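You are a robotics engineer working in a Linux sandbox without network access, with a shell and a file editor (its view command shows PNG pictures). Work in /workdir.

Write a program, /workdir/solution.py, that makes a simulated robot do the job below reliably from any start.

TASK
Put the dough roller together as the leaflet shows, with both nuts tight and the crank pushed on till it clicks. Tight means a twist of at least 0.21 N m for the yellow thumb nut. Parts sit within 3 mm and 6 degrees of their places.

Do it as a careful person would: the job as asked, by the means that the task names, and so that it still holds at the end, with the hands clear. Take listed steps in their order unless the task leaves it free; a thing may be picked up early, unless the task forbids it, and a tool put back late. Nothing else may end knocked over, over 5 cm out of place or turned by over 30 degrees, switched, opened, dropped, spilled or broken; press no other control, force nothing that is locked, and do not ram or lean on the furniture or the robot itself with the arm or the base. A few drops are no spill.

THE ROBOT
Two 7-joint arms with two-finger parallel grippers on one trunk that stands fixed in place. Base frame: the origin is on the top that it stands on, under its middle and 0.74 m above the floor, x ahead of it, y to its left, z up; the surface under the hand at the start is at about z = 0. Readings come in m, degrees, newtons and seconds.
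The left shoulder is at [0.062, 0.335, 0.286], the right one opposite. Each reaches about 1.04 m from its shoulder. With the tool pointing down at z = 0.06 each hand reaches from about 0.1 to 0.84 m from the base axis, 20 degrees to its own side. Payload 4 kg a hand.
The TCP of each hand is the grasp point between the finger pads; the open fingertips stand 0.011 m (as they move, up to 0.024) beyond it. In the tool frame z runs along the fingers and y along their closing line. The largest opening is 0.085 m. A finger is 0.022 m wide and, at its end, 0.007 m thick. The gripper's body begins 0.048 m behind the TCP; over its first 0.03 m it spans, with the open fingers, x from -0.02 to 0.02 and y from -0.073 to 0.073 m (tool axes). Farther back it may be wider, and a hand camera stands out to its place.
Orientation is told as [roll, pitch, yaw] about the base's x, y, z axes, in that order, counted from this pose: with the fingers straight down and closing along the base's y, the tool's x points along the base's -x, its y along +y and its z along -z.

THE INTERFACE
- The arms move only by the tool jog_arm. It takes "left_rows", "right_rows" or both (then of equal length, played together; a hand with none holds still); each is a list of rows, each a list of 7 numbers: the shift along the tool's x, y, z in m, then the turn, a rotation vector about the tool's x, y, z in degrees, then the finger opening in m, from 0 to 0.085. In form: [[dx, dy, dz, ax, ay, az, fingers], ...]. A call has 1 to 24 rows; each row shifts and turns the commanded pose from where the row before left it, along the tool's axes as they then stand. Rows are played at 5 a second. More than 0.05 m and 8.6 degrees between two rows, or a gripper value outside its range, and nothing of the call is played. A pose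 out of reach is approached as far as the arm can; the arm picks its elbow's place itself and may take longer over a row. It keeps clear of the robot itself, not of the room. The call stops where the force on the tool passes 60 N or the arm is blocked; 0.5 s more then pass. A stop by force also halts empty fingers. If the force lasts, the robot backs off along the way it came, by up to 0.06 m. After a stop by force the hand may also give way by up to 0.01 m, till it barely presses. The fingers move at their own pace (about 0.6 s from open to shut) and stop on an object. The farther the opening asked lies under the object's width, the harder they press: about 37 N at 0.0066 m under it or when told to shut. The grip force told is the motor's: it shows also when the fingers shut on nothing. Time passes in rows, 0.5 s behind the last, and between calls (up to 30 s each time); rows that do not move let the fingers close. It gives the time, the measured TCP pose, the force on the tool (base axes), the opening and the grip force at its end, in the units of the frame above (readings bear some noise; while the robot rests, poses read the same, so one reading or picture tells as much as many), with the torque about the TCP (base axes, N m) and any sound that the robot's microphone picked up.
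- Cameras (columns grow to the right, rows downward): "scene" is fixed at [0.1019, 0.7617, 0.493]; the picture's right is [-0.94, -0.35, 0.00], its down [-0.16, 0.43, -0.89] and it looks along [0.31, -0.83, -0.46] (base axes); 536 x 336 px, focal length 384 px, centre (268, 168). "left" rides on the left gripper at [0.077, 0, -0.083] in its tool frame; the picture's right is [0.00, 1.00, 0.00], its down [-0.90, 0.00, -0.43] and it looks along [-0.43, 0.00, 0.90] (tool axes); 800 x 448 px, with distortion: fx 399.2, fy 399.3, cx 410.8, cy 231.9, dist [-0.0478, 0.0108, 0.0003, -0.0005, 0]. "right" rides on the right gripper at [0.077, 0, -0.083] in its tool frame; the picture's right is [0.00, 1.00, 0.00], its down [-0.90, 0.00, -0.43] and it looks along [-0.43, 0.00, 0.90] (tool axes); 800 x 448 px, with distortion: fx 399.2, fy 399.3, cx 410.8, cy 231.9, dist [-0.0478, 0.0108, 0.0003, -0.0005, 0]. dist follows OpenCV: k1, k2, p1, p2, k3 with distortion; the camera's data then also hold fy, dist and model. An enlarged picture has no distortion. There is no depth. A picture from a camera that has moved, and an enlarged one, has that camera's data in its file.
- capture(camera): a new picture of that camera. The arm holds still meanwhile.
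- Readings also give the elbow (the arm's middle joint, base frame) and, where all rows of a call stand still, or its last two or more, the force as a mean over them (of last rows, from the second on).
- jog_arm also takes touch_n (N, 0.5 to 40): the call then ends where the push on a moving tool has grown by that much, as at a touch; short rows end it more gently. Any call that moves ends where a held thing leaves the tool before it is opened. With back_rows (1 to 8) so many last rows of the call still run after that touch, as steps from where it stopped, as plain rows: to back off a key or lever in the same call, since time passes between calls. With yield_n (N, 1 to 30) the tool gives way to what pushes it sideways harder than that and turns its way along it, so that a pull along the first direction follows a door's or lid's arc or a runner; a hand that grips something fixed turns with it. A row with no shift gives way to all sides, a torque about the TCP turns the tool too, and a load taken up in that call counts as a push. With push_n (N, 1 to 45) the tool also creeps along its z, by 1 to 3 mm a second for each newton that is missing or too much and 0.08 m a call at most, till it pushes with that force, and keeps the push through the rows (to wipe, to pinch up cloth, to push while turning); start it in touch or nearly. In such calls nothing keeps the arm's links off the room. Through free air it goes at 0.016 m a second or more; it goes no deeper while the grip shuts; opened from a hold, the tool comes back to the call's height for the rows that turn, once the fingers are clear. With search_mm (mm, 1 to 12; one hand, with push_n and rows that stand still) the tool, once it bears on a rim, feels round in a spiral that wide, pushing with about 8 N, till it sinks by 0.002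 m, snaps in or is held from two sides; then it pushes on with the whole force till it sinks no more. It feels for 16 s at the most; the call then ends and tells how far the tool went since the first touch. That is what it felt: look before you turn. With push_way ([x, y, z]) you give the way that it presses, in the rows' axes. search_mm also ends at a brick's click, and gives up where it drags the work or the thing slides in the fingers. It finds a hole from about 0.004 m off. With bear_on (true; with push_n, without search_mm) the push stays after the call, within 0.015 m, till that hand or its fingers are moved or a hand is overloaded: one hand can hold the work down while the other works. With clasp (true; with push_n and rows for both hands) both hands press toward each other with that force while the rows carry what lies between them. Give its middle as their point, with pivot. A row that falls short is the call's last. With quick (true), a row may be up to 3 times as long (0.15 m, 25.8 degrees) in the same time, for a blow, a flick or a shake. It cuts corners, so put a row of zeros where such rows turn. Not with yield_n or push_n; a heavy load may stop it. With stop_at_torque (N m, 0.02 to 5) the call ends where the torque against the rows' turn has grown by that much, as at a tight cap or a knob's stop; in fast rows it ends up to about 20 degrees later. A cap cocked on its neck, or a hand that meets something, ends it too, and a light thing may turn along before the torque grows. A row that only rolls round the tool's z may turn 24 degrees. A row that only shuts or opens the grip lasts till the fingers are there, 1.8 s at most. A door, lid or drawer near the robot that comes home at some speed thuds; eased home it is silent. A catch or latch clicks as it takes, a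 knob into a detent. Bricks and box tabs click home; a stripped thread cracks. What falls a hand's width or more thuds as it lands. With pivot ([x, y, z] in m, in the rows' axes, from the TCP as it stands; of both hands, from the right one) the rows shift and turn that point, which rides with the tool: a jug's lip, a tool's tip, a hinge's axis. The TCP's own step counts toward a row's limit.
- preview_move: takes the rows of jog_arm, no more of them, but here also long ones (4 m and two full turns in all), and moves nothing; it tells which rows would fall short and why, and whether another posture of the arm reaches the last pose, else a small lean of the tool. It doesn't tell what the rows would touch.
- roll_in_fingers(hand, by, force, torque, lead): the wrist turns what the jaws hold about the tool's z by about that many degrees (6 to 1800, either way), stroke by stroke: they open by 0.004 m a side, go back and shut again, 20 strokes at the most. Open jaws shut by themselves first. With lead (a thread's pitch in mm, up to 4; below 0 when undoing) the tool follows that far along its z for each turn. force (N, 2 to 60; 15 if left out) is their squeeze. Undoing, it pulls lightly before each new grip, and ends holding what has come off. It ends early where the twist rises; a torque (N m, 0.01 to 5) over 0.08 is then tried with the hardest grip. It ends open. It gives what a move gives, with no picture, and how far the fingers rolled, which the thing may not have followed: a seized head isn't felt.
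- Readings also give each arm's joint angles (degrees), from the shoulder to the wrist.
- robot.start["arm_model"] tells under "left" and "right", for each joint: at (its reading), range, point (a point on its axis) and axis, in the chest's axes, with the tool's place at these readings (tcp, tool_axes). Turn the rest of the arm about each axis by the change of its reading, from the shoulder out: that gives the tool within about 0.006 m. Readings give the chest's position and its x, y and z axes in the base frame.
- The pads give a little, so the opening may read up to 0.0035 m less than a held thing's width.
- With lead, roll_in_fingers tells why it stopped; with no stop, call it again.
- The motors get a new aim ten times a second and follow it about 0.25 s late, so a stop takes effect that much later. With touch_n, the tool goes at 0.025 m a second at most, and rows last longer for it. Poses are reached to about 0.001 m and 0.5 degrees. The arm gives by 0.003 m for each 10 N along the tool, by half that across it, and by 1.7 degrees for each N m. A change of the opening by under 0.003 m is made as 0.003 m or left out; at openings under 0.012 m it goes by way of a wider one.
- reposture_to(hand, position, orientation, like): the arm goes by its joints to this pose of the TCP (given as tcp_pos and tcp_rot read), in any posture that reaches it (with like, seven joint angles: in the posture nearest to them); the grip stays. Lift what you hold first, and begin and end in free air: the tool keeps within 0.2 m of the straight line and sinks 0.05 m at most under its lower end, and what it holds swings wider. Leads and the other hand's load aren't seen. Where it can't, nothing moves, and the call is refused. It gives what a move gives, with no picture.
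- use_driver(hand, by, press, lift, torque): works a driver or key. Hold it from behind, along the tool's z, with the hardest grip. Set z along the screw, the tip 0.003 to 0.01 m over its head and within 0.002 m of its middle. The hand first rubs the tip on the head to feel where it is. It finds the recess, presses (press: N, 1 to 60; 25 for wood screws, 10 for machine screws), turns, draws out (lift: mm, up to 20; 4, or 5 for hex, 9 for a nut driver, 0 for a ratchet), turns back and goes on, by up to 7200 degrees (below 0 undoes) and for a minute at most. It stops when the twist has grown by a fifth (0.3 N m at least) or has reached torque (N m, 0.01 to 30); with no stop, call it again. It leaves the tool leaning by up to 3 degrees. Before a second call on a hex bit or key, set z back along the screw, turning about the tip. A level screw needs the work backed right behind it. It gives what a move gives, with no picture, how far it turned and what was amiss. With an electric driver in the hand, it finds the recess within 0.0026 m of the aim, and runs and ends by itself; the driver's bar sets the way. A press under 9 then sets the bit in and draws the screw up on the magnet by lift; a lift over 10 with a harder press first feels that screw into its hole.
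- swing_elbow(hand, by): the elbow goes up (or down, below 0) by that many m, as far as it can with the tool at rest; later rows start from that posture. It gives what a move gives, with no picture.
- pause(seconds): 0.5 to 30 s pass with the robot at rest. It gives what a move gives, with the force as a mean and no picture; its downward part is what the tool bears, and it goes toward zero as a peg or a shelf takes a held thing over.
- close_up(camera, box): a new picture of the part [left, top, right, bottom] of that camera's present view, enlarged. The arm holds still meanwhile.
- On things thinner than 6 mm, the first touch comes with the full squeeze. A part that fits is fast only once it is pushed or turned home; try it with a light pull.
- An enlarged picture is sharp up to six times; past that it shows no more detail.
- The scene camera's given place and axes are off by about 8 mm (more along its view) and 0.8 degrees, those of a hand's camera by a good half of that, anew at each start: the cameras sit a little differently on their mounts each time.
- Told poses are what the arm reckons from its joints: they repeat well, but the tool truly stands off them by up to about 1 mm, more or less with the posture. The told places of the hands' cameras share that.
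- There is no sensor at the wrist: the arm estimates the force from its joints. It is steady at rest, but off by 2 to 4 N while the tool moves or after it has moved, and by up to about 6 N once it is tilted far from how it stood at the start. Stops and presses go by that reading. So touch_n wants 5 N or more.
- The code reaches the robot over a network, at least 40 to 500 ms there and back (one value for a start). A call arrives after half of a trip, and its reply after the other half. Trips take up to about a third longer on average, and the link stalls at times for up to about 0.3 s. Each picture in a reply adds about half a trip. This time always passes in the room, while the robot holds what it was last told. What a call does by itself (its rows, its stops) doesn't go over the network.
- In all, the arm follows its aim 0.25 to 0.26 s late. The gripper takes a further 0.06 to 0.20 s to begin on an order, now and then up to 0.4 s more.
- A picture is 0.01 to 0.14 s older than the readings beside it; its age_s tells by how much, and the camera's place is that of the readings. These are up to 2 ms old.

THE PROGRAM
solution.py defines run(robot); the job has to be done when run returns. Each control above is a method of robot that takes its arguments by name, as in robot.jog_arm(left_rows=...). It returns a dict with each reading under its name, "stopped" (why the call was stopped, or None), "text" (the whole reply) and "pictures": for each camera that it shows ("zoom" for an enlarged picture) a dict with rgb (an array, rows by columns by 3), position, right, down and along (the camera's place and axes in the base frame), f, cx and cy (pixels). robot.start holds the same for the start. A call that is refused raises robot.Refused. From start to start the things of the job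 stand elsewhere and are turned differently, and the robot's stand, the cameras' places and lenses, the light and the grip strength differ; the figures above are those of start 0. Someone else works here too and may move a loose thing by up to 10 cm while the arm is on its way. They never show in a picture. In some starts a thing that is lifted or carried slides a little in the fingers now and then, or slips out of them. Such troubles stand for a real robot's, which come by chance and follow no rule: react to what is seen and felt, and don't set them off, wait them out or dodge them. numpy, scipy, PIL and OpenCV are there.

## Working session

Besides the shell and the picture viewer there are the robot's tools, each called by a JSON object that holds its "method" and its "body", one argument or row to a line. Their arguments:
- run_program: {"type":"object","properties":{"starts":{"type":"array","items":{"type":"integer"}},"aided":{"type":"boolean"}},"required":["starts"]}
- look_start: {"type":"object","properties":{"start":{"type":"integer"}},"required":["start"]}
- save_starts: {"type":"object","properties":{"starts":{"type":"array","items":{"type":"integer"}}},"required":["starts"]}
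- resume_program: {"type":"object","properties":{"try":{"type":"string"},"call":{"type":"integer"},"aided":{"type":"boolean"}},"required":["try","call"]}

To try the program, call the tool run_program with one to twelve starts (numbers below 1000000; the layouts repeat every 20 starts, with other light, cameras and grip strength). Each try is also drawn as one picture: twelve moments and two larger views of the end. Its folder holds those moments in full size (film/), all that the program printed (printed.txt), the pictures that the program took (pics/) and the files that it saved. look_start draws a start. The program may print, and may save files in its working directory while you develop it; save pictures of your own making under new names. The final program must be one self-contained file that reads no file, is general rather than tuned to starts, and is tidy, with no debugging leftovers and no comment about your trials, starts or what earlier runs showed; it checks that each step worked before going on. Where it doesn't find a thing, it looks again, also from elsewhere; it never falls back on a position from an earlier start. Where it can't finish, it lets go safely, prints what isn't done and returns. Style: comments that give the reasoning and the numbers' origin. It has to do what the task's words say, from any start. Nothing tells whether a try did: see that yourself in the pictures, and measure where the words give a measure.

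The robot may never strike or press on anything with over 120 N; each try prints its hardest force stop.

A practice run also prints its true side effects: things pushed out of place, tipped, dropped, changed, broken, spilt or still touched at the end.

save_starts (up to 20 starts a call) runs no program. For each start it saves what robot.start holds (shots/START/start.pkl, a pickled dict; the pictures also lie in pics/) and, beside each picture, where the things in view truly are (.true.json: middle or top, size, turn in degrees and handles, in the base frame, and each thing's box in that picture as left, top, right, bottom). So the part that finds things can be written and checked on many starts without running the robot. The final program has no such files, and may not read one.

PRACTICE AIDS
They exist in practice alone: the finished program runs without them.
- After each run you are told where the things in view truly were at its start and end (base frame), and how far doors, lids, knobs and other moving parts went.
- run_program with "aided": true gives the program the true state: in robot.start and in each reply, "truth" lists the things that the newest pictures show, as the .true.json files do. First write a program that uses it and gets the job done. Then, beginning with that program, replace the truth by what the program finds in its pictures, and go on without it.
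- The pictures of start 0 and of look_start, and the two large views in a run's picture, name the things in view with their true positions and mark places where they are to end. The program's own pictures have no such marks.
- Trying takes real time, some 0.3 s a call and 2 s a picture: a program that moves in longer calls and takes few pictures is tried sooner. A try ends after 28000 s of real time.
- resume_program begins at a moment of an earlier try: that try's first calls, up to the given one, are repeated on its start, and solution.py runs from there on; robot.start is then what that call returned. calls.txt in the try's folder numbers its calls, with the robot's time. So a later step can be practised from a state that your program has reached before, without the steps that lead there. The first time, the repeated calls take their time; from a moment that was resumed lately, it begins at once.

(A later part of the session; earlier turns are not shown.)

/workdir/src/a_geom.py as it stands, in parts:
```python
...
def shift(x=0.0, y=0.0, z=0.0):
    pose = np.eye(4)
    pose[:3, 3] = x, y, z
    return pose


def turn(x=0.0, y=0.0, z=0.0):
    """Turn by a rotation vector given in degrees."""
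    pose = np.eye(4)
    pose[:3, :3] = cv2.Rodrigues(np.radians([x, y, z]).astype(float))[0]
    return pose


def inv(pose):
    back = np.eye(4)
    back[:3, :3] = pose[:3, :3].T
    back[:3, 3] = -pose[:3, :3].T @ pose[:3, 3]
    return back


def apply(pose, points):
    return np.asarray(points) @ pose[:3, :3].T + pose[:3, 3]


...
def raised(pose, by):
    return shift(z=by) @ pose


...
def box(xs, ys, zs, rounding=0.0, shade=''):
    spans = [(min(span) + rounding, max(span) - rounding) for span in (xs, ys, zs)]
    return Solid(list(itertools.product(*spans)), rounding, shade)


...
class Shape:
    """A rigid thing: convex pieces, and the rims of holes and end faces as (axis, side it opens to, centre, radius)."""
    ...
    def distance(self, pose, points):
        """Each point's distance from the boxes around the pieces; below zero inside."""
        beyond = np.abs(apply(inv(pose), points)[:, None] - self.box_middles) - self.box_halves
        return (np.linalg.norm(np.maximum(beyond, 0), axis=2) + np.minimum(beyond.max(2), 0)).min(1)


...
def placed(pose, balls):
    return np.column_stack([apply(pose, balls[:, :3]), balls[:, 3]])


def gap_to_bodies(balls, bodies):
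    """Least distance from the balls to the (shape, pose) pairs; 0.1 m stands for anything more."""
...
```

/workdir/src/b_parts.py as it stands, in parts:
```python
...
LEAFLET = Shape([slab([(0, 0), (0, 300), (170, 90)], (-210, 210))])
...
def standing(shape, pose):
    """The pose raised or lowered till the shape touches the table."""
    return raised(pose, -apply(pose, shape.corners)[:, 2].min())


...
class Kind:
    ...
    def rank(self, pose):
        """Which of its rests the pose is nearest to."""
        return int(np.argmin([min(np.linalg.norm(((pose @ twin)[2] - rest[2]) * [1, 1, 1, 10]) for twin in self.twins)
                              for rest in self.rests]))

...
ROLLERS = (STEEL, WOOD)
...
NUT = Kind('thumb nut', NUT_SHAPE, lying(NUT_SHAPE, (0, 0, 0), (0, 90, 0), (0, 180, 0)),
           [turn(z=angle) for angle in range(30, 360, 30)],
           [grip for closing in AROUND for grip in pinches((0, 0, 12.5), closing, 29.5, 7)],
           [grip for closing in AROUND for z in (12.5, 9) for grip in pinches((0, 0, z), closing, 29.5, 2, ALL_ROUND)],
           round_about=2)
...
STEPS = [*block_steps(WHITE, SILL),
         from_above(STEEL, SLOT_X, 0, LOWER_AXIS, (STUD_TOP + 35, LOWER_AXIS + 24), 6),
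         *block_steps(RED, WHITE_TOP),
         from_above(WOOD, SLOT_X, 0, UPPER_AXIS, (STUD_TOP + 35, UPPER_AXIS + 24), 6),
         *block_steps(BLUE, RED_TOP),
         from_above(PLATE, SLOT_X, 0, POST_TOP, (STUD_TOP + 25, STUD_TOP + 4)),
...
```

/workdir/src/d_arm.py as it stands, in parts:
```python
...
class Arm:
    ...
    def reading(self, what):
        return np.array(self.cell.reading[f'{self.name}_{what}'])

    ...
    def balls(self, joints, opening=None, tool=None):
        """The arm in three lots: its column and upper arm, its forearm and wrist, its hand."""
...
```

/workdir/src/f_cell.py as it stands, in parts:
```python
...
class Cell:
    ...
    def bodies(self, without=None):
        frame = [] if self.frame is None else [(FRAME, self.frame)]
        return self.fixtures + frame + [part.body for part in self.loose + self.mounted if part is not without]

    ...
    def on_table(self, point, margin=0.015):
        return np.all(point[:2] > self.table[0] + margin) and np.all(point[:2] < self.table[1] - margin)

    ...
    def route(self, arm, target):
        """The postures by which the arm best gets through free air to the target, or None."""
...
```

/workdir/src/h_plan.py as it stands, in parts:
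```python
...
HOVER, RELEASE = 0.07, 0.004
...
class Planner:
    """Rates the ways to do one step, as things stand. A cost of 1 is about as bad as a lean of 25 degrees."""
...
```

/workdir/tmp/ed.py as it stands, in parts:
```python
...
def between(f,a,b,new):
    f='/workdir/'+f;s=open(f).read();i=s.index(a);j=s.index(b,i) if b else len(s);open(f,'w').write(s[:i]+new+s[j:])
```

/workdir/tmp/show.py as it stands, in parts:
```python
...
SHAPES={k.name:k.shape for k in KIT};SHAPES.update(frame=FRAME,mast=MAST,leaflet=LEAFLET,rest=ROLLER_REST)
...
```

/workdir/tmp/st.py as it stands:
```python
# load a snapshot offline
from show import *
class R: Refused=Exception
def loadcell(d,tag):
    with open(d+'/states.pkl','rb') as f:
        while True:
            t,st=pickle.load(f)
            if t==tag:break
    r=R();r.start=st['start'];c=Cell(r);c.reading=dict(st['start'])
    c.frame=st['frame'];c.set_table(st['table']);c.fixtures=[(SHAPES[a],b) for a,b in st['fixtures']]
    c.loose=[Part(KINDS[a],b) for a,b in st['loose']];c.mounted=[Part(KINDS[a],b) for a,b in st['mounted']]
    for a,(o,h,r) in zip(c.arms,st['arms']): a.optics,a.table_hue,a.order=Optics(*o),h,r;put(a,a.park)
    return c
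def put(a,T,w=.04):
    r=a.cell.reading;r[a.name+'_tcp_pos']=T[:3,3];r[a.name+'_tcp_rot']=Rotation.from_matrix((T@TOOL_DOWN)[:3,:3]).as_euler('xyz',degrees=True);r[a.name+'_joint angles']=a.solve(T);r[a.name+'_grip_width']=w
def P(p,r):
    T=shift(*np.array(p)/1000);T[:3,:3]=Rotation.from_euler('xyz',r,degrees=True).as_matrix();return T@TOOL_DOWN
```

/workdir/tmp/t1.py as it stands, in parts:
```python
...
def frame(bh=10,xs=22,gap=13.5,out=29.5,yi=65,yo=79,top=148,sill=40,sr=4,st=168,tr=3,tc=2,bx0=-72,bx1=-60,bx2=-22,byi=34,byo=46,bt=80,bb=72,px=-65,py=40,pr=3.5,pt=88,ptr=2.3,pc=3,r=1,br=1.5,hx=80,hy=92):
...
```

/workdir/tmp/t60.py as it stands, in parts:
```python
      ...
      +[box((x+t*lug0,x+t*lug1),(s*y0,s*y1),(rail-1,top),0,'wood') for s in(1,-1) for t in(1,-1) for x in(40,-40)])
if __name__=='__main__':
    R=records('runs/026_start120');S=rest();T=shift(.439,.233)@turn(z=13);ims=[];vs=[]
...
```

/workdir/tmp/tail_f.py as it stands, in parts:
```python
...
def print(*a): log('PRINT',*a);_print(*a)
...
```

View /workdir/tmp/a.png

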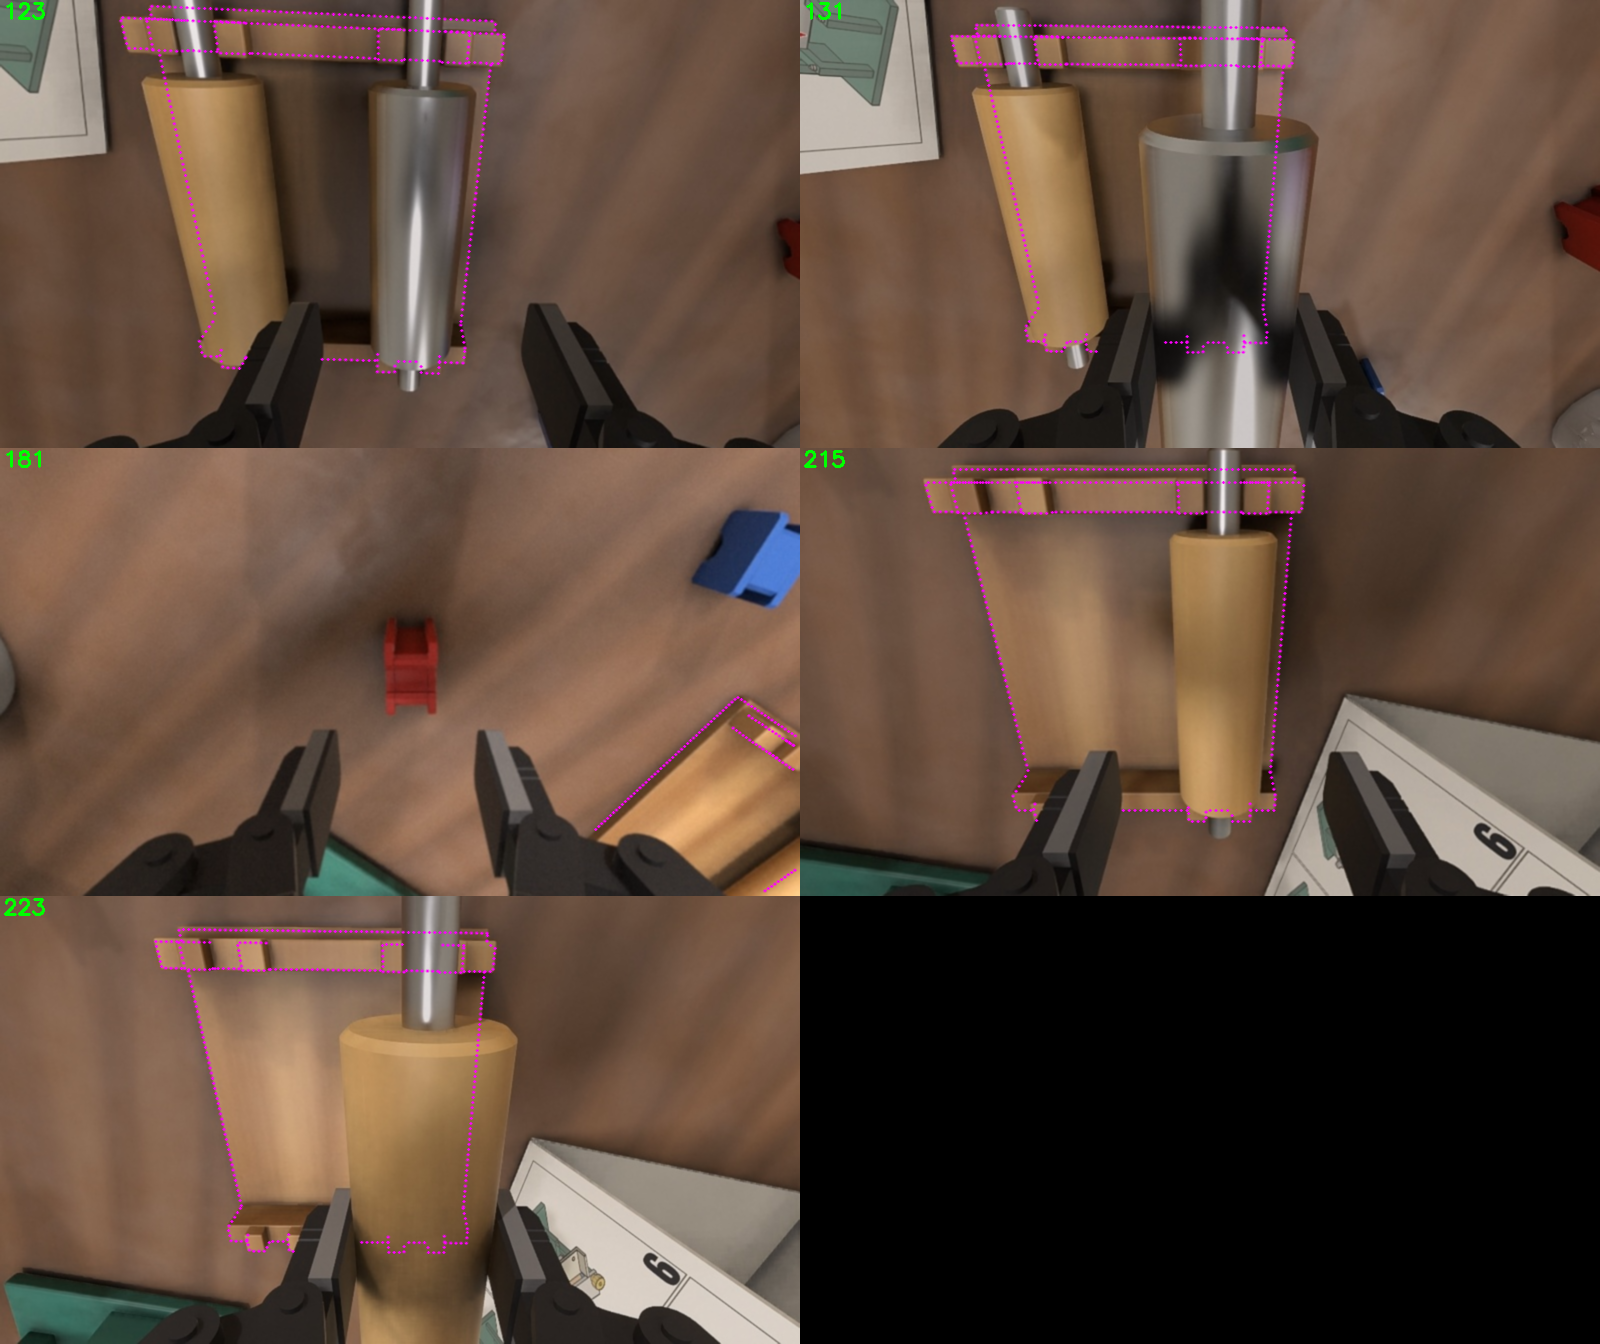

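```bash
cd /workdir && cat src/d_arm.py; cat tmp/ed.py; cat tmp/t49.py
```

```text
# ---------------------------------------------------------------- the arms

class Trouble(Exception):
    """Something did not go as meant."""


class Hopeless(Trouble):
    """A trouble that another try will not mend."""


WIDE = 0.085
# The tool's pose at orientation [0, 0, 0], and the hand camera's in the tool's axes.
TOOL_DOWN = np.diag([-1.0, 1.0, -1.0, 1.0])
CAMERA_LEAN = 25.5
CAMERA = shift(0.077, 0, -0.083) @ turn(y=-CAMERA_LEAN) @ turn(z=90)
PICTURE_SIZE = np.array([800, 448])


@functools.cache
def hand_balls(opening_mm):
    """The gripper and its camera in the tool's axes. The links' sizes (mm) are those of a Robotiq 2F-85."""
    inner, tip = opening_mm / 2, fingertip(opening_mm * MM) / MM
    hinge = np.array([inner + 7.5, tip - 44.5])
    knuckle, pivot = hinge + [18, -6.5], np.array([30.6, -83])
    swing = np.radians(-7.4 + 46 * (85 - opening_mm) / 85)
    crank = pivot + 31.8 * np.array([np.cos(swing), np.sin(swing)])
    links = [((inner + 3.7, tip - 3.7), (inner + 3.7, tip - 34), 3.7, (-7.5, 0, 7.5)),
             ((inner + 6.5, tip - 22), hinge + [2, 0], 6, (-5, 5)), (hinge, knuckle, 7, (-7, 7)),
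             (knuckle, crank, 8, (-6, 6)), (crank, pivot, 9, (-5, 5)), (hinge, (13.2, -77), 7, (-13, 0, 13))]
    balls = [beads((x, side * start[0], start[1]), (x, side * end[0], end[1]), radius)
             for start, end, radius, xs in links for x in xs for side in (1, -1)]
    balls += [beads((0, -12, -60), (0, 12, -60), 12), beads((0, -22, -82), (0, 22, -82), 21),
              beads((0, -8, -115), (0, 8, -115), 38),
              beads((50, 0, -110), (78, 0, -95), 20), beads((60, -30, -147), (60, 30, -147), 20), [[-38, 0, -99, 23]]]
    return np.vstack(balls) * MM


def vantage(point, distance, azimuth, elevation):
    """The tool's pose at which its camera looks at the point from that far, along that bearing and so steeply down."""
    pose = turn(z=azimuth) @ turn(y=elevation + CAMERA_LEAN - 90) @ TOOL_DOWN
    return shift(*(point - apply(pose @ CAMERA, [0, 0, distance]))) @ pose


def off_singular(joints):
    """Degrees from the postures in which the arm can neither move every way nor feel forces: those with a straight
    wrist, and either an upright upper arm or a forearm rolled by a quarter turn."""
    return np.hypot(joints[5], min(abs(joints[1]), abs(90 - abs(joints[4]))))


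class Arm:
    """One arm with its hand and camera. It is always used with joint 3 at zero: that keeps the elbow up, over the
    table and away from the walls."""

    # Some degrees inside the joints' ranges; beyond about 130 degrees of joint 7 the arm swings its elbow out.
    LOWEST = np.array([-165, -110, -90, 12, -90, -110, -132])
    HIGHEST = np.array([165, 110, 90, 141, 90, 113, 132])

    def __init__(self, cell, name):
        self.cell, self.name, self.side = cell, name, 1 if name == 'left' else -1
        start = cell.robot.start
        model = start['arm_model'][name]
        self.pivots = np.add(model['point'], start['chest position'])
        self.axes, self.model_joints = np.array(model['axis']), np.array(model['at'])
        self.model_tool = shift(*np.add(model['tcp'], start['chest position']))
        self.model_tool[:3, :3] = Rotation.from_matrix(np.array(model['tool_axes']).T).as_matrix()
        # With all joints at zero the arm stands straight up, which shows its lengths and each joint's sense.
        pivots, axes, tool = self.chain(np.zeros(7))
        self.senses = np.sign(axes.sum(1))
        self.shoulder = np.append(pivots[0, :2], pivots[1, 2])
        self.lengths = np.diff([*pivots[1::2, 2], tool[2, 3]])
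        self.straight = tool[:3, :3]
        self.lens = start['pictures'][name]
        self.optics, self.table_hue = NOMINAL_OPTICS, None
        # The opening last asked of the fingers.
        self.order = WIDE
        # What the hand carries, and that part's pose in the tool's axes.
        self.load = self.held = None
        self.park_at(self.shoulder[1])

    def park_at(self, y):
        """Where the hand waits: well above the things on the table, with joint 7 near the middle of its range."""
        self.park = shift(0.30, y, 0.40) @ turn(z=180) @ TOOL_DOWN

    def reading(self, what):
        return np.array(self.cell.reading[f'{self.name}_{what}'])

    @property
    def pose(self):
        pose = shift(*self.reading('tcp_pos'))
        pose[:3, :3] = Rotation.from_euler('xyz', self.reading('tcp_rot'), degrees=True).as_matrix()
        return pose @ TOOL_DOWN

    @property
    def joints(self):
        return self.reading('joint angles')

    @property
    def opening(self):
        return float(np.clip(self.reading('grip_width'), 0, WIDE))

    def chain(self, joints):
        """The joints' pivots and axes, and the tool's pose."""
        pose, pivots, axes = np.eye(4), [], []
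        for pivot, axis, angle in zip(self.pivots, self.axes, joints - self.model_joints):
            pivots.append(apply(pose, pivot))
            axes.append(pose[:3, :3] @ axis)
            link = turn(*axis * angle)
            link[:3, 3] = pivot - link[:3, :3] @ pivot
            pose = pose @ link
        return np.array(pivots), np.array(axes), pose @ self.model_tool

    def solve(self, pose):
        """Joint angles for the tool's pose, or None where it is out of reach."""
        upper, fore, hand = self.lengths
        x, y, z = apply(pose, [0, 0, -hand]) - self.shoulder
        cosine = (x * x + y * y + z * z - upper ** 2 - fore ** 2) / (2 * upper * fore)
        if abs(cosine) > 1:
            return None
        bend = np.arccos(cosine)
        lift = np.arctan2(np.hypot(x, y), z) - np.arctan2(fore * np.sin(bend), upper + fore * cosine)
        bearing = np.arctan2(y, x)
        forearm = turn(z=np.degrees(bearing)) @ turn(y=np.degrees(lift + bend))
        wrist = forearm[:3, :3].T @ pose[:3, :3] @ self.straight.T
        way = 1 if wrist[0, 2] >= 0 else -1
        angles = [bearing, lift, 0, bend, np.arctan2(way * wrist[1, 2], way * wrist[0, 2]),
                  way * np.arccos(np.clip(wrist[2, 2], -1, 1)), np.arctan2(way * wrist[2, 1], -way * wrist[2, 0])]
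        joints = np.degrees(angles) * self.senses
        in_range = np.all((joints >= self.LOWEST) & (joints <= self.HIGHEST))
        return joints if in_range and off_singular(joints) > 10 else None

    def balls(self, joints, opening=None, tool=None):
        """The arm in three lots: its column and upper arm, its forearm and wrist, its hand."""
        pivots, _, reckoned = self.chain(joints)
        tool = reckoned if tool is None else tool
        shoulder, elbow, wrist = self.shoulder, pivots[3], pivots[5]
        near = np.vstack([beads(shoulder * [1, 1, 0], shoulder, 0.05), beads(shoulder, elbow, 0.05),
                          [[*shoulder, 0.07]]])
        far = np.vstack([[[*elbow, 0.07], [*wrist, 0.06]], beads(elbow, wrist, 0.045),
                         beads(wrist, apply(tool, [0, 0, -0.16]), 0.044)])
        return near, far, placed(tool, hand_balls(round((self.opening if opening is None else opening) / MM)))

    def outline_balls(self):
        """The whole arm as it stands now."""
        return np.vstack(self.balls(self.joints, tool=self.pose))

    # ---- moving

    def jog(self, rows, **how):
        """Play the rows; tells whether they ran to their end."""
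        for first in range(0, len(rows), 24):
            if self.cell.act('jog_arm', **{f'{self.name}_rows': rows[first:first + 24]}, **how)['stopped']:
                return False
        return True

    def rows(self, target, step):
        """Rows along the straight line to the target, each of this length and 8 degrees at the most."""
        start = self.pose
        way, twist = target[:3, 3] - start[:3, 3], rotvec(inv(start) @ target)
        count = int(max(np.linalg.norm(way) / step, np.linalg.norm(twist) / 8)) + 1
        return [[*map(float, way / count @ (start @ turn(*twist * k / count))[:3, :3]), *map(float, twist / count),
                 self.order] for k in range(count)]

    def line(self, target, step=0.025):
        """A straight move through free air. Rows count from the arm's aim, which lies ahead of it after a push."""
        for _ in range(3):
            if not self.jog(self.rows(target, step)):
                break
            if np.linalg.norm(self.pose[:3, 3] - target[:3, 3]) < 0.003:
                return
        if self.cell.reading['stopped'] or np.linalg.norm(self.pose[:3, 3] - target[:3, 3]) > 0.006:
            raise Trouble(f"the {self.name} hand stopped short: {self.cell.reading['stopped']}")

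    def home_in(self, target):
        """A short exact move. Friction leaves the hand up to a millimetre off its aim, so the rest is made up for."""
        for _ in range(4):
            if np.linalg.norm(self.pose[:3, 3] - target[:3, 3]) < 0.55 * MM:
                break
            self.line(target, 0.01)

    def feel(self, target, newtons=8, step=0.004):
        """A slow straight move that ends at a touch; tells whether it got there without one."""
        return self.jog(self.rows(target, step), touch_n=newtons)

    def hold_still(self, rows=1, **how):
        return self.jog([[0, 0, 0, 0, 0, 0, self.order]] * rows, **how)

    def press(self, way, newtons, **how):
        """Creep along that way (base axes) till the push is so great."""
        self.hold_still(4, push_n=newtons, push_way=(way @ self.pose[:3, :3]).tolist(), **how)

    def set_opening(self, opening):
        self.order = float(np.clip(opening, 0, WIDE))
        self.hold_still(2)

    def reposture(self, target, joints):
        orientation = Rotation.from_matrix((target @ TOOL_DOWN)[:3, :3]).as_euler('xyz', degrees=True)
        reply = self.cell.act('reposture_to', hand=self.name, position=target[:3, 3].tolist(),
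                              orientation=orientation.tolist(), like=joints.tolist())
        if reply['stopped'] or np.linalg.norm(self.pose[:3, 3] - target[:3, 3]) > 0.01:
            raise Trouble(f"the {self.name} arm stopped on its way: {reply['stopped']}")

    def swing(self, joints):
        """Turn all joints evenly to these angles. The robot keeps its tool near the straight line, so it would cut
        across a wide arc; an arc is therefore taken in pieces that bulge by 35 mm at the most. It may refuse to turn
        the wrist by half a turn at once, so that is done in pieces too."""
        for count in itertools.count(int(np.abs(joints - self.joints).max() / 150) + 1):
            stops = np.linspace(self.joints, joints, 2 * count + 1)
            tools = np.array([self.chain(stop)[2] for stop in stops])
            places = tools[:, :3, 3]
            if np.linalg.norm(places[1::2] - (places[:-1:2] + places[2::2]) / 2, axis=1).max() < 0.035:
                break
        for tool, stop in zip(tools[2::2], stops[2::2]):
            self.reposture(tool, stop)

    # ---- looking

    def look(self, points=None):
        """A picture from the hand's camera; given points, one enlarged to hold them."""
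        self.cell.settle()
        if points is None:
            picture = self.cell.robot.capture(camera=self.name)['pictures'][self.name]
        else:
            local = apply(inv(self.pose @ CAMERA @ self.optics.mount), points)
            pixels = local[:, :2] / np.maximum(local[:, 2:], 0.02) * self.lens['f'] + [self.lens['cx'], self.lens['cy']]
            low, high = np.clip([pixels.min(0), pixels.max(0)], 0, PICTURE_SIZE)
            half = PICTURE_SIZE / 2 * np.clip(((high - low) / PICTURE_SIZE).max(), 1 / 6, 1)
            middle = np.clip((low + high) / 2, half, PICTURE_SIZE - half)
            window = [int(round(edge)) for edge in (*middle - half, *middle + half)]
            picture = self.cell.robot.close_up(camera=self.name, box=window)['pictures']['zoom']
        view = View(picture, self.optics, self.table_hue)
        view.robot = np.vstack([arm.outline_balls() for arm in self.cell.arms])
        # The camera's own housing is behind its lens.
        view.robot = view.robot[np.linalg.norm(view.robot[:, :3] - view.told[:3, 3], axis=1) > view.robot[:, 3] + 0.02]
        return view
def sub(f,a,b,n=1):
    f='/workdir/'+f;s=open(f).read(); assert a in s,(f,a); open(f,'w').write(s.replace(a,b,n))
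def between(f,a,b,new):
    f='/workdir/'+f;s=open(f).read();i=s.index(a);j=s.index(b,i) if b else len(s);open(f,'w').write(s[:i]+new+s[j:])
# planner and routes with the corrected leaflet, on the snapshots of earlier runs
from st import *
import glob
dirs=[glob.glob(f'/workdir/runs/02[456]_start{n}')[-1] for n in (110,112,113,114,115,116,117,118,119,*range(120,130))]
for d in dirs[int(sys.argv[1])::2]:
    out=[]
    for i,step in enumerate(STEPS):
        try:c=loadcell(d,f's{i}')
        except EOFError:break
        k=[s is LEAFLET for s,_ in c.fixtures].index(True)
        c.fixtures[k]=LEAFLET,raised(c.fixtures[k][1]@turn(y=28-36),-.003)
        parts=[p for p in c.loose if p.kind is step.kind]
        try:
            p=Planner(c,step,collections.Counter()).best(parts);t=p.take
            hov=raised(t.part.pose@t.grip.pose,HOVER);t.arm.cell.reading[t.arm.name+'_grip_width']=t.grip.width+2*t.clearance
            ok=c.route(t.arm,hov) is not None
            if ok and p.goal is not None:
                put(t.arm,hov,t.grip.width);c.loose.remove(t.part);t.arm.load,t.arm.held=t.part,inv(t.grip.pose)
                ok=c.route(t.arm,c.frame@at(*step.waypoints[0])@p.goal@t.grip.pose) is not None
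            out.append(f'{p.cost:.0f}'+('T' if p.goal is None else '')+('' if ok else '!ROUTE'))
        except Trouble as e: out.append('!'+str(e)[:30])
    print(d[-3:],*out,flush=True)
```

```bash
cd /workdir && grep -h -E "held thing left|EXAMINE" runs/02[0-6]*/log.txt | cut -c1-220 | sed -E 's/F \[.*J +//' | head -70; ls runs/*/states.pkl | wc -l
```

```text
  #160 t368 rep r   [ 419.1 -230.7  132.4] [ -0.2   0.1 167.9] F [-0.6 -1.5  0.9] M [ 0.25 -0.46 -0.08] w 0.0 28.8 {'stopped': 'stopped (right hand): the held thing left the tool; the commanded pose is now the measured o
PRINT Trouble: the right arm stopped on its way: stopped (right hand): the held thing left the tool; the commanded pose is now the measured one.
EXAMINE red block [ 473.98 -247.64   18.  ] -> red block [ 474.16 -247.44   18.  ] 1 -6
  #117 t238 jog l 7  [360.2 579.6 115.8] [  0.   -0.1 -90.6] F [-1.3 -1.6 -1.1] M [ 0.16 -0.24  0.11] w 0.0 26.1 {'stopped': 'stopped in row 7 (left hand): the held thing left the tool; the commanded pose is now the meas
PRINT Trouble: the left hand stopped short: stopped in row 7 (left hand): the held thing left the tool; the commanded pose is now the measured one.
EXAMINE white block [376.19 596.71  13.3 ] -> white block [376.35 596.51  13.3 ] 0 89
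  #486 t1295 jog r 7  [ 389.5 -140.2   88.8] [  0.1   0.2 178.2] F [-1.2 -2.2 -1.5] M [ 0.05 -0.11 -0.2 ] w 0.0 24.2 {'stopped': 'stopped in row 5 (right hand): the held thing left the tool; the commanded pose is now the
PRINT Trouble: the right hand stopped short: stopped in row 5 (right hand): the held thing left the tool; the commanded pose is now the measured one.
EXAMINE feed table [397.61 -80.37  13.  ] -> feed table [396.9 -79.8  13. ] 0 -1
EXAMINE white block [146.77 233.22  13.3 ] -> white block [146.34 234.55  13.3 ] 3 -180
  #93 t230 jog r 7  [150.2 268.4  96.2] [ -0.2 -30.4  70.8] F [ 1.1 -1.5  0.7] M [ 0.08 -0.03  0.15] w 0.0 26.6 {'stopped': 'stopped in row 6 (right hand): the held thing left the tool; the commanded pose is now the meas
PRINT Trouble: the right hand stopped short: stopped in row 6 (right hand): the held thing left the tool; the commanded pose is now the measured one.
EXAMINE red block [ 61.69 -37.88  11.7 ] -> red block [ 62.35 -35.58  11.7 ] 2 -137
EXAMINE red block [452.82 599.72  23.36] -> red block [456.6  599.37  21.4 ] 0 90
  #997 t2416 jog l 7  [457.3 596.  104. ] [ -0.1 -10.1  90.3] F [ 1.   0.4 -0.8] M [ 0.05  0.16 -0.04] w 0.0 24.7 {'stopped': 'stopped in row 5 (left hand): the held thing left the tool; the commanded pose is now the mea
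PRINT Trouble: the left hand stopped short: stopped in row 5 (left hand): the held thing left the tool; the commanded pose is now the measured one.
EXAMINE red block [452.65 612.64  21.4 ] -> red block [451.45 610.69  21.4 ] 0 88
EXAMINE blue block [ 388.48 -279.26   11.7 ] -> blue block [ 388.86 -279.18   11.7 ] 2 68
EXAMINE blue block [ 63.62 241.13  11.7 ] -> blue block [ 388.86 -279.18   11.7 ] 2 68
EXAMINE blue block [ 63.66 241.3   11.7 ] -> blue block [ 388.86 -279.18   11.7 ] 2 68
EXAMINE blue block [ 63.78 241.11  11.7 ] -> blue block [ 388.86 -279.18   11.7 ] 2 68
EXAMINE blue block [ 53.82 250.27  11.7 ] -> blue block [ 389.7  -279.08   11.7 ] 2 68
EXAMINE blue block [ 62.14 244.54  11.7 ] -> blue block [ 389.89 -279.28   11.7 ] 2 68
EXAMINE blue block [ 61.99 244.38  11.7 ] -> blue block [ 389.95 -279.01   11.7 ] 2 68
EXAMINE blue block [ 53.69 251.96  11.7 ] -> blue block [ 389.91 -278.98   11.7 ] 2 69
EXAMINE blue block [ 62.24 244.67  11.7 ] -> blue block [ 390.7  -278.91   11.7 ] 2 69
EXAMINE blue block [ 62.23 244.6   11.7 ] -> blue block [ 390.54 -278.91   11.7 ] 2 69
EXAMINE blue block [238.84 277.65  16.66] -> blue block [238.75 278.32  14.55] 0 150
EXAMINE blue block [ 62.41 244.14  11.7 ] -> blue block [238.75 278.32  14.55] 0 150
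EXAMINE blue block [ 61.81 244.79  11.7 ] -> blue block [238.13 280.79  14.55] 0 149
EXAMINE blue block [ 61.95 244.53  11.7 ] -> blue block [238.26 280.5   14.55] 0 149
  #1522 t3646 jog r 11 {'touch_n': 7} [238.9 278.3  66.5] [  0.2  -0.5 -29.8] F [ 0.4 -0.1  0.5] M [ 0.1  -0.18  0.15] w 0.0 24.3 {'stopped': 'stopped in row 1 (right hand): the held thing left the tool; the commanded po
EXAMINE thumb nut [ 208.41 -195.7    14.59] -> thumb nut [ 211.27 -195.57   14.59] 1 -149
EXAMINE thumb nut [ 355.16 -416.77    9.  ] -> thumb nut [ 355.56 -416.31    9.  ] 2 -179
  #1768 t4088 jog r 11 {'touch_n': 7} [ 364.4 -414.8   38.3] [   0.5  -29.7 -178.6] F [ 0.1 -1.7  1.3] M [ 0.15 -0.28  0.07] w 0.0 26.0 {'stopped': 'stopped in row 7 (right hand): the held thing left the tool; the comman
EXAMINE thumb nut [ 339.66 -419.63    9.  ] -> thumb nut [ 340.09 -419.45    9.  ] 2 -174
EXAMINE feed table [468.39 -36.05  13.  ] -> feed table [468.54 -34.76  13.  ] 0 -1
EXAMINE top plate [ 341.8  -100.36   17.25] -> top plate [341.67 -98.81  17.25] 0 167
EXAMINE crank [ 552.08 -179.69   12.07] -> crank [ 551.65 -180.87   12.07] 1 146
EXAMINE crank [ 551.41 -181.27   12.07] -> crank [ 551.51 -180.77   12.07] 1 146
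EXAMINE wooden roller [411.88 385.77  33.5 ] -> wooden roller [412.13 385.45  33.5 ] 0 7
EXAMINE steel roller [322.89 361.87  20.12] -> steel roller [326.51 357.57  33.5 ] 0 15
EXAMINE white block [  69.64 -191.86   13.3 ] -> white block [  70.09 -192.13   13.3 ] 0 63
EXAMINE white block [218.88 209.45  11.7 ] -> white block [219.24 209.45  11.7 ] 2 158
EXAMINE red block [463.04  56.84  11.7 ] -> red block [463.    57.15  11.7 ] 2 178
EXAMINE red block [188.57 -22.99  21.4 ] -> red block [188.64 -23.51  21.4 ] 0 74
EXAMINE red block [170.96 -29.48  18.  ] -> red block [171.98 -29.72  18.  ] 1 13
EXAMINE red block [ 179.3  -233.01   23.36] -> red block [ 178.95 -235.65   21.4 ] 0 0
EXAMINE thumb nut [432.28 449.81   9.  ] -> thumb nut [432.05 449.77   9.  ] 2 176
EXAMINE thumb nut [ 140.35 -143.97    9.  ] -> thumb nut [ 141.17 -143.93    9.  ] 0 -1
EXAMINE feed table [ 442.27 -162.83   13.  ] -> feed table [ 442.62 -163.24   13.  ] 0 -7
EXAMINE top plate [ 317.04 -214.22   17.25] -> top plate [ 317.19 -214.56   17.25] 0 179
EXAMINE crank [ 657.59 -171.94   12.07] -> crank [ 657.46 -172.35   12.07] 1 79
EXAMINE wooden roller [414.61 293.57  33.5 ] -> wooden roller [414.58 293.23  33.5 ] 0 18
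EXAMINE steel roller [339.93 256.56  20.12] -> steel roller [340.5  263.21  33.5 ] 0 18
EXAMINE white block [219.95 262.15  13.3 ] -> white block [219.85 262.28  13.3 ] 3 -53
EXAMINE white block [254.21 -28.68  11.7 ] -> white block [253.57 -28.35  11.7 ] 2 167
EXAMINE white block [164.17 -19.57  16.91] -> white block [163.35 -19.5   13.3 ] 0 90
EXAMINE red block [446.22 417.25  18.  ] -> red block [446.78 416.41  18.  ] 1 -47
EXAMINE red block [ 60.59 -86.23  11.7 ] -> red block [ 61.13 -86.08  11.7 ] 2 -71
EXAMINE red block [500.53 580.05  21.4 ] -> red block [500.73 580.57  21.4 ] 0 60
EXAMINE blue block [ 200.22 -144.63   11.7 ] -> blue block [ 200.6  -144.53   11.7 ] 2 38
EXAMINE blue block [154.06 454.55  18.  ] -> blue block [154.34 454.92  18.  ] 1 -117
EXAMINE blue block [482.52  63.94  14.55] -> blue block [482.49  63.66  14.55] 0 150
EXAMINE thumb nut [433.68 244.9    9.  ] -> thumb nut [432.9 243.4   9. ] 0 3
EXAMINE thumb nut [388.91 307.72  14.59] -> thumb nut [382.09 305.61   9.  ] 2 177
EXAMINE feed table [ 329.66 -287.26   13.  ] -> feed table [ 330.15 -287.23   13.  ] 0 3
EXAMINE top plate [361.57 -92.75  17.25] -> top plate [361.32 -92.62  17.25] 0 154
EXAMINE wooden roller [387.16 438.02  33.5 ] -> wooden roller [387.97 434.01  33.5 ] 0 12
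EXAMINE steel roller [305.04 404.48  33.5 ] -> steel roller [303.53 406.56  33.5 ] 0 19
46
```

```bash
cd /workdir && cp -r src bak/ctx9a && cd tmp && python3 - <<'E'
from ed import *
between('src/b_parts.py','# The stand on which the rollers wait','# The leaflet\'s stand','''# The stand on which the rollers wait, 40 mm either side of its middle: a board, two rails, and lugs beside each shaft.
REST_FLOOR, REST_AXIS = 8.0, 33.5
ROLLER_REST = Shape([box((-70, 70), (-85, 85), (0, REST_FLOOR), 0, 'wood')]
                    + [box((-70, 70), (y - 5, y + 5), (0, 28), 0, 'wood') for y in (75, -75)]
                    + [box((x - 5, x + 5), (y - 5, y + 5), (28, 36), 0, 'wood')
                       for x in (52, 28, -28, -52) for y in (75, -75)])
''')
E
cd .. && cat > tmp/t61.py <<'E'
# coverage: a fallen part at random places; can the planner get it to its seat?
from st import *
import glob,time
dirs=[glob.glob(f'/workdir/runs/02[456]_start{n}')[-1] for n in (110,112,113,114,115,116,117,118,119,*range(120,130))]
def cellat(d,i):
    c=loadcell(d,f's{i}')
    k=[s is LEAFLET for s,_ in c.fixtures].index(True)
    c.fixtures[k]=LEAFLET,raised(c.fixtures[k][1]@turn(y=28-36),-.003)
    return c
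def dense(kind):
    sh=kind.shape
    return np.vstack([kind.balls[:,:3]*1]) if kind is not NUT else sh.corners
def fallen(c,part,rng,where):
    kind=part.kind;sh=kind.shape;bodies=c.bodies(part)+c.walls
    rest_pose=[p for s,p in c.fixtures if s is ROLLER_REST]
    for _ in range(3000):
        rests=kind.rests[1:] if kind in ROLLERS else kind.rests
        rest=rests[rng.integers(len(rests))]
        if where=='stand':
            if not rest_pose: return None
            spot=apply(rest_pose[0],[*rng.uniform(-.065,.065,2),0])[:2];z=.008
        elif where=='foot': spot=apply(c.frame,[rng.uniform(-.075,.075),rng.uniform(-.087,.087),0])[:2];z=.014
        else:
            t=max(rng.uniform(-.6,1),0);spot=(part.middle*(1-t)+t*c.frame[:3,3])[:2]+rng.normal(0,.04 if t==0 else .07,2);z=0
        pose=shift(*spot,z)@turn(z=rng.uniform(0,360))@shift(*-apply(rest,sh.middle)[:2])@rest
        pts=apply(pose,np.vstack([sh.corners,kind.balls[:,:3]*.9+.1*sh.middle]))
        if c.on_table(spot) and min(s.distance(p,pts).min() for s,p in bodies)>-.0003: return pose
def play(c,step,part,verbose=False):
    fails=collections.Counter();out=[]
    for k in range(8):
        try:p=Planner(c,step,fails).best([part])
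        except Hopeless: return out+['HOPELESS']
        t=p.take;hov=raised(t.part.pose@t.grip.pose,HOVER);t.arm.cell.reading[t.arm.name+'_grip_width']=t.grip.width+2*t.clearance
        if c.route(t.arm,hov) is None:
            out.append('noroute');fails[t.arm,id(t.grip)]+=1;continue
        if p.goal is not None: return out+['ok']
        kind=t.part.kind;r=kind.rank(p.table_pose);out.append(('self' if t.part is part else kind.name[:5])+str(r))
        rest=kind.rests[-1 if kind in ROLLERS else r]
        # settle
        T=p.table_pose
        best=min(((rest@tw) for tw in kind.twins),key=lambda R:np.linalg.norm(R[2,:3]-T[2,:3]))
        if kind.round_about is not None and r==1 and kind is NUT: t.part.pose=standing(kind.shape,T)
        else:
            up=T[:3,:3]@best[2,:3];ax=np.cross(up,Z);m=shift(*apply(T,kind.shape.middle))
            t.part.pose=standing(kind.shape,m@turn(*np.degrees(np.arcsin(min(1,np.linalg.norm(ax))))*ax/max(np.linalg.norm(ax),1e-9))@inv(m)@T)
        fails[kind]+=1
    return out+['LOOP']
def case(seed,where):
    rng=np.random.default_rng(seed)
    while True:
        d=dirs[rng.integers(len(dirs))];i=rng.integers(len(STEPS));step=STEPS[i]
        try:c=cellat(d,i)
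        except EOFError: continue
        parts=[p for p in c.loose if p.kind is step.kind]
        if not parts: continue
        part=parts[rng.integers(len(parts))]
        if (pose:=fallen(c,part,rng,where)) is not None: break
    part.pose=pose
    return d,i,c,step,part
if __name__=='__main__':
    where=sys.argv[1]
    for seed in (range(int(sys.argv[2]),int(sys.argv[3])) if sys.argv[2]!='-' else map(int,sys.argv[3:])):
        d,i,c,step,part=case(seed,where);t0=time.process_time();pose=part.pose;m=part.middle
        near=min((gap_to_bodies(placed(pose,part.kind.balls),[b]),SN) for b,SN in [(b,{id(v):k for k,v in SHAPES.items()}.get(id(b[0]),'wall')) for b in c.bodies(part)+c.walls])
        print(where,seed,d[-3:],i,part.kind.name,'rank',part.kind.rank(pose),(m*1000).round(),'near',near[1],round(near[0]*1000),*play(c,step,part),f'{time.process_time()-t0:.0f}s',flush=True)
E
(python3 tmp/t61.py stand 0 30 > tmp/o1.txt 2>&1 &  python3 tmp/t61.py foot 0 30 > tmp/o2.txt 2>&1; wait); cat tmp/o1.txt tmp/o2.txt
```

```text
stand 0 127 8 top plate rank 0 [348. 298.  25.] near rest 6 ok 0s
stand 1 119 6 blue block rank 3 [383. 390.  23.] near rest 0 self1 self0 ok 7s
stand 2 126 3 red block rank 0 [328. 428.  29.] near rest 0 ok 0s
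stand 3 126 1 white block rank 1 [337. 464.  26.] near rest 0 self0 ok 2s
stand 4 124 12 crank rank 1 [358. 418.  20.] near rest 0 HOPELESS 0s
stand 5 123 10 thumb nut rank 0 [322. 422.  17.] near rest 0 ok 1s
stand 6 119 6 blue block rank 1 [440. 372.  26.] near rest 0 self0 ok 2s
stand 7 128 8 top plate rank 0 [377. 204.  25.] near rest 0 HOPELESS 0s
stand 8 124 4 red block rank 0 [343. 416.  29.] near rest 0 ok 0s
stand 9 119 11 feed table rank 0 [391. 440.  21.] near rest -1 ok 0s
stand 10 125 12 crank rank 0 [323. 291.  20.] near rest 0 ok 0s
stand 11 113 1 white block rank 3 [393. 399.  21.] near rest 0 HOPELESS 0s
stand 12 122 3 red block rank 2 [393. 258.  20.] near rest 0 woode1 HOPELESS 2s
stand 13 128 11 feed table rank 0 [408. 278.  21.] near rest 0 ok 0s
stand 14 113 10 thumb nut rank 1 [368. 326.  23.] near rest 0 HOPELESS 0s
stand 15 128 9 thumb nut rank 2 [381. 245.  17.] near rest 0 self1 self0 ok 8s
stand 16 121 7 blue block rank 3 [311. 123.  23.] near rest 0 self1 self0 ok 8s
stand 17 125 10 thumb nut rank 0 [388. 269.  17.] near rest 0 ok 1s
stand 18 127 5 wooden roller rank 0 [242. 362.  28.] near rest 0 ok 0s
stand 19 122 5 wooden roller rank 0 [397. 329.  28.] near rest 0 ok 0s
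stand 20 127 3 red block rank 0 [269. 332.  29.] near rest 0 ok 0s
stand 21 116 10 thumb nut rank 1 [437. 336.  23.] near rest 0 HOPELESS 0s
stand 22 125 4 red block rank 1 [319. 285.  26.] near rest 0 self0 ok 2s
stand 23 110 9 thumb nut rank 1 [502. 487.  23.] near rest 0 self0 ok 6s
stand 24 118 4 red block rank 0 [281. 313.  29.] near rest 0 ok 0s
stand 25 120 2 steel roller rank 0 [384. 181.  28.] near rest -4 ok 0s
stand 26 127 6 blue block rank 0 [344. 301.  23.] near rest 0 ok 1s
stand 27 110 9 thumb nut rank 0 [499. 459.  17.] near rest 0 ok 1s
stand 28 123 11 feed table rank 0 [258. 415.  21.] near rest 0 ok 3s
stand 29 128 0 white block rank 1 [340. 278.  26.] near rest 0 HOPELESS 0s
foot 0 127 8 top plate rank 0 [319. 118.  31.] near frame 6 HOPELESS 0s
foot 1 119 6 blue block rank 3 [259. 139.  29.] near frame 0 self3 self1 self0 ok 11s
foot 2 126 3 red block rank 2 [268.  82.  26.] near frame 0 HOPELESS 0s
foot 3 126 1 white block rank 0 [359. 173.  27.] near frame 0 ok 0s
foot 4 124 12 crank rank 1 [388.  38.  26.] near frame 0 HOPELESS 1s
foot 5 123 10 thumb nut rank 0 [266.  74.  23.] near frame 0 HOPELESS 1s
foot 6 119 6 blue block rank 1 [293.  39.  32.] near frame 0 HOPELESS 0s
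foot 7 128 8 top plate rank 0 [389. -38.  31.] near frame -1 ok 0s
foot 8 124 4 red block rank 0 [287. 159.  35.] near frame 0 HOPELESS 0s
foot 9 119 11 feed table rank 0 [312. -14.  27.] near frame 0 ok 1s
foot 10 125 12 crank rank 0 [262.  43.  26.] near frame 0 HOPELESS 0s
foot 11 113 1 white block rank 3 [333.  87.  27.] near frame 0 HOPELESS 0s
foot 12 122 3 red block rank 2 [269.   3.  26.] near frame -1 thumb0 HOPELESS 16s
foot 13 128 11 feed table rank 0 [388.  18.  27.] near frame 0 ok 0s
foot 14 113 10 thumb nut rank 1 [322. 157.  29.] near frame 0 HOPELESS 0s
foot 15 128 9 thumb nut rank 2 [348. -15.  23.] near frame 0 HOPELESS 1s
foot 16 121 7 blue block rank 1 [244. -75.  32.] near frame 0 self1 self0 ok 12s
foot 17 125 10 thumb nut rank 0 [324. -14.  23.] near frame 0 HOPELESS 1s
foot 18 127 5 wooden roller rank 0 [277. 107.  34.] near frame 0 HOPELESS 0s
foot 19 122 5 wooden roller rank 0 [379.  22.  34.] near frame 0 blue 0 feed 0 HOPELESS 16s
foot 20 127 3 red block rank 1 [209. 115.  32.] near frame 0 HOPELESS 0s
foot 21 116 10 thumb nut rank 1 [387.  96.  29.] near frame 0 self0 ok 4s
foot 22 125 4 red block rank 0 [389.  70.  35.] near frame 0 self0 ok 6s
foot 23 110 9 thumb nut rank 1 [260.  94.  29.] near frame 0 self0 ok 6s
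foot 24 118 4 red block rank 2 [326.  60.  26.] near frame 0 HOPELESS 0s
foot 25 120 2 steel roller rank 0 [284. -56.  34.] near frame 0 feed 0 HOPELESS 4s
foot 26 127 6 blue block rank 2 [217. 112.  26.] near frame 0 HOPELESS 0s
foot 27 110 9 thumb nut rank 2 [382. 144.  23.] near frame 0 self2 self2 self1 self0 ok 43s
foot 28 123 11 feed table rank 0 [331. 117.  27.] near frame 0 ok 0s
foot 29 128 0 white block rank 2 [319. -30.  26.] near frame 0 HOPELESS 0s
```

```bash
cd /workdir && (python3 tmp/t61.py table 0 70 > tmp/o1.txt 2>&1 &  python3 tmp/t61.py table 70 140 > tmp/o2.txt 2>&1; wait); cat tmp/o1.txt tmp/o2.txt > tmp/cov_table0.txt; grep -c ' ok ' tmp/cov_table0.txt; grep -v ' ok ' tmp/cov_table0.txt; grep ' ok ' tmp/cov_table0.txt | awk '{n=0; for(i=1;i<=NF;i++) if($i ~ /^(self|noroute|thumb[0-9]|wood|feed|blue|red|white|top|crank)[a-z]*[0-9]$/) n++; c[n]++} END{for(k in c) print k, c[k]}'
```

```text
Still running in the background as job /tmp/bash_jobs.1000/e24ffc5c4a0f (pid 11533).
```

```bash
cd /workdir && grep -H "left the tool" runs/02[0-7]*/printed.txt runs/030*/printed.txt runs/034*/printed.txt | sed -E 's/the held thing.*//; s#runs/##; s#/printed.txt:Trouble##'; grep -H "not between" runs/02[0-7]*/printed.txt runs/030*/printed.txt runs/034*/printed.txt | sed -E 's#runs/##; s#/printed.txt:Trouble##'; ls -d runs/02[0-7]* runs/030* runs/034* | wc -l
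```

```text
020_start100: the right arm stopped on its way: stopped (right hand): 
020_start103: the left hand stopped short: stopped in row 7 (left hand): 
020_start103: the right hand stopped short: stopped in row 5 (right hand): 
021_start104: the right hand stopped short: stopped in row 6 (right hand): 
021_start104: the left hand stopped short: stopped in row 5 (left hand): 
023_start110: the left arm stopped on its way: stopped (left hand): 
024_start110: the left hand stopped short: stopped in row 5 (left hand): 
025_start115: the left arm stopped on its way: stopped (left hand): 
025_start115: the left arm stopped on its way: stopped (left hand): 
025_start115: the left arm stopped on its way: stopped (left hand): 
026_start121: the left arm stopped on its way: stopped (left hand): 
026_start122: the left arm stopped on its way: stopped (left hand): 
026_start122: the left hand stopped short: stopped in row 7 (left hand): 
027_start212: the right hand stopped short: stopped in row 6 (right hand): 
027_start215: the left hand stopped short: stopped in row 6 (left hand): 
027_start215: the left hand stopped short: stopped in row 7 (left hand): 
027_start218: the left arm stopped on its way: stopped (left hand): 
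027_start218: the left hand stopped short: stopped in row 5 (left hand): 
030_start300: the left arm stopped on its way: stopped (left hand): 
030_start300: the right arm stopped on its way: stopped (right hand): 
030_start300: the right arm stopped on its way: stopped (right hand): 
030_start301: the right arm stopped on its way: stopped (right hand): 
030_start301: the left arm stopped on its way: stopped (left hand): 
030_start309: the left arm stopped on its way: stopped (left hand): 
034_start400: the right arm stopped on its way: stopped (right hand): 
034_start403: the right arm stopped on its way: stopped (right hand): 
034_start403: the right arm stopped on its way: stopped (right hand): 
034_start408: the left hand stopped short: stopped in row 6 (left hand): 
034_start408: the left hand stopped short: stopped in row 7 (left hand): 
034_start409: the left hand stopped short: stopped in row 7 (left hand): 
020_start100: the red block is not between the fingers as meant.
021_start104: the white block is not between the fingers as meant.
021_start104: the red block is not between the fingers as meant.
021_start104: the red block is not between the fingers as meant.
021_start104: the blue block is not between the fingers as meant.
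021_start104: the blue block is not between the fingers as meant.
021_start104: the thumb nut is not between the fingers as meant.
021_start104: the thumb nut is not between the fingers as meant.
021_start104: the feed table is not between the fingers as meant.
021_start104: the top plate is not between the fingers as meant.
021_start104: the crank is not between the fingers as meant.
021_start104: the wooden roller is not between the fingers as meant.
021_start104: the steel roller is not between the fingers as meant.
021_start105: the white block is not between the fingers as meant.
021_start105: the white block is not between the fingers as meant.
021_start105: the red block is not between the fingers as meant.
021_start105: the red block is not between the fingers as meant.
021_start105: the blue block is not between the fingers as meant.
021_start105: the thumb nut is not between the fingers as meant.
021_start105: the thumb nut is not between the fingers as meant.
021_start105: the feed table is not between the fingers as meant.
021_start105: the top plate is not between the fingers as meant.
021_start105: the crank is not between the fingers as meant.
021_start105: the wooden roller is not between the fingers as meant.
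021_start105: the steel roller is not between the fingers as meant.
021_start106: the white block is not between the fingers as meant.
021_start106: the white block is not between the fingers as meant.
021_start106: the red block is not between the fingers as meant.
021_start106: the red block is not between the fingers as meant.
021_start106: the blue block is not between the fingers as meant.
021_start106: the blue block is not between the fingers as meant.
021_start106: the thumb nut is not between the fingers as meant.
021_start106: the thumb nut is not between the fingers as meant.
021_start106: the feed table is not between the fingers as meant.
021_start106: the top plate is not between the fingers as meant.
021_start106: the crank is not between the fingers as meant.
021_start106: the wooden roller is not between the fingers as meant.
021_start106: the steel roller is not between the fingers as meant.
022_start107: the thumb nut is not between the fingers as meant.
023_start109: the blue block is not between the fingers as meant.
026_start121: the feed table is not between the fingers as meant.
63
```

```bash
cat /tmp/bash_jobs.1000/e24ffc5c4a0f/stdout /tmp/bash_jobs.1000/e24ffc5c4a0f/stderr
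```

```text
128
table 4 124 12 crank rank 1 [371. -17.  12.] near frame 18 HOPELESS 1s
table 25 120 2 steel roller rank 1 [360. 132.  20.] near frame 4 HOPELESS 0s
table 49 110 4 red block rank 2 [ 77. 402.  12.] near blue block 97 noroute noroute noroute noroute noroute noroute noroute noroute LOOP 26s
table 50 125 10 thumb nut rank 2 [ 164. -176.    9.] near blue block 100 self2 self2 self2 self2 self2 self2 self2 self2 LOOP 219s
table 53 125 0 white block rank 2 [  99. -224.   12.] near blue block 100 HOPELESS 0s
table 71 129 3 red block rank 1 [221. 284.  18.] near frame 15 HOPELESS 0s
table 75 123 2 steel roller rank 1 [305. 231.  20.] near frame 5 woode1 HOPELESS 2s
table 78 124 5 wooden roller rank 1 [478. 309.  20.] near rest 5 HOPELESS 0s
table 101 116 12 crank rank 1 [395. -31.  12.] near frame 20 HOPELESS 5s
table 103 121 4 red block rank 0 [ 36. 260.  21.] near blue block 100 noroute noroute noroute noroute noroute noroute noroute noroute LOOP 27s
table 122 127 10 thumb nut rank 0 [  64. -285.    9.] near blue block 100 HOPELESS 0s
table 130 124 5 wooden roller rank 1 [476. 295.  20.] near rest 5 HOPELESS 0s
0 67
1 34
2 20
3 7
```

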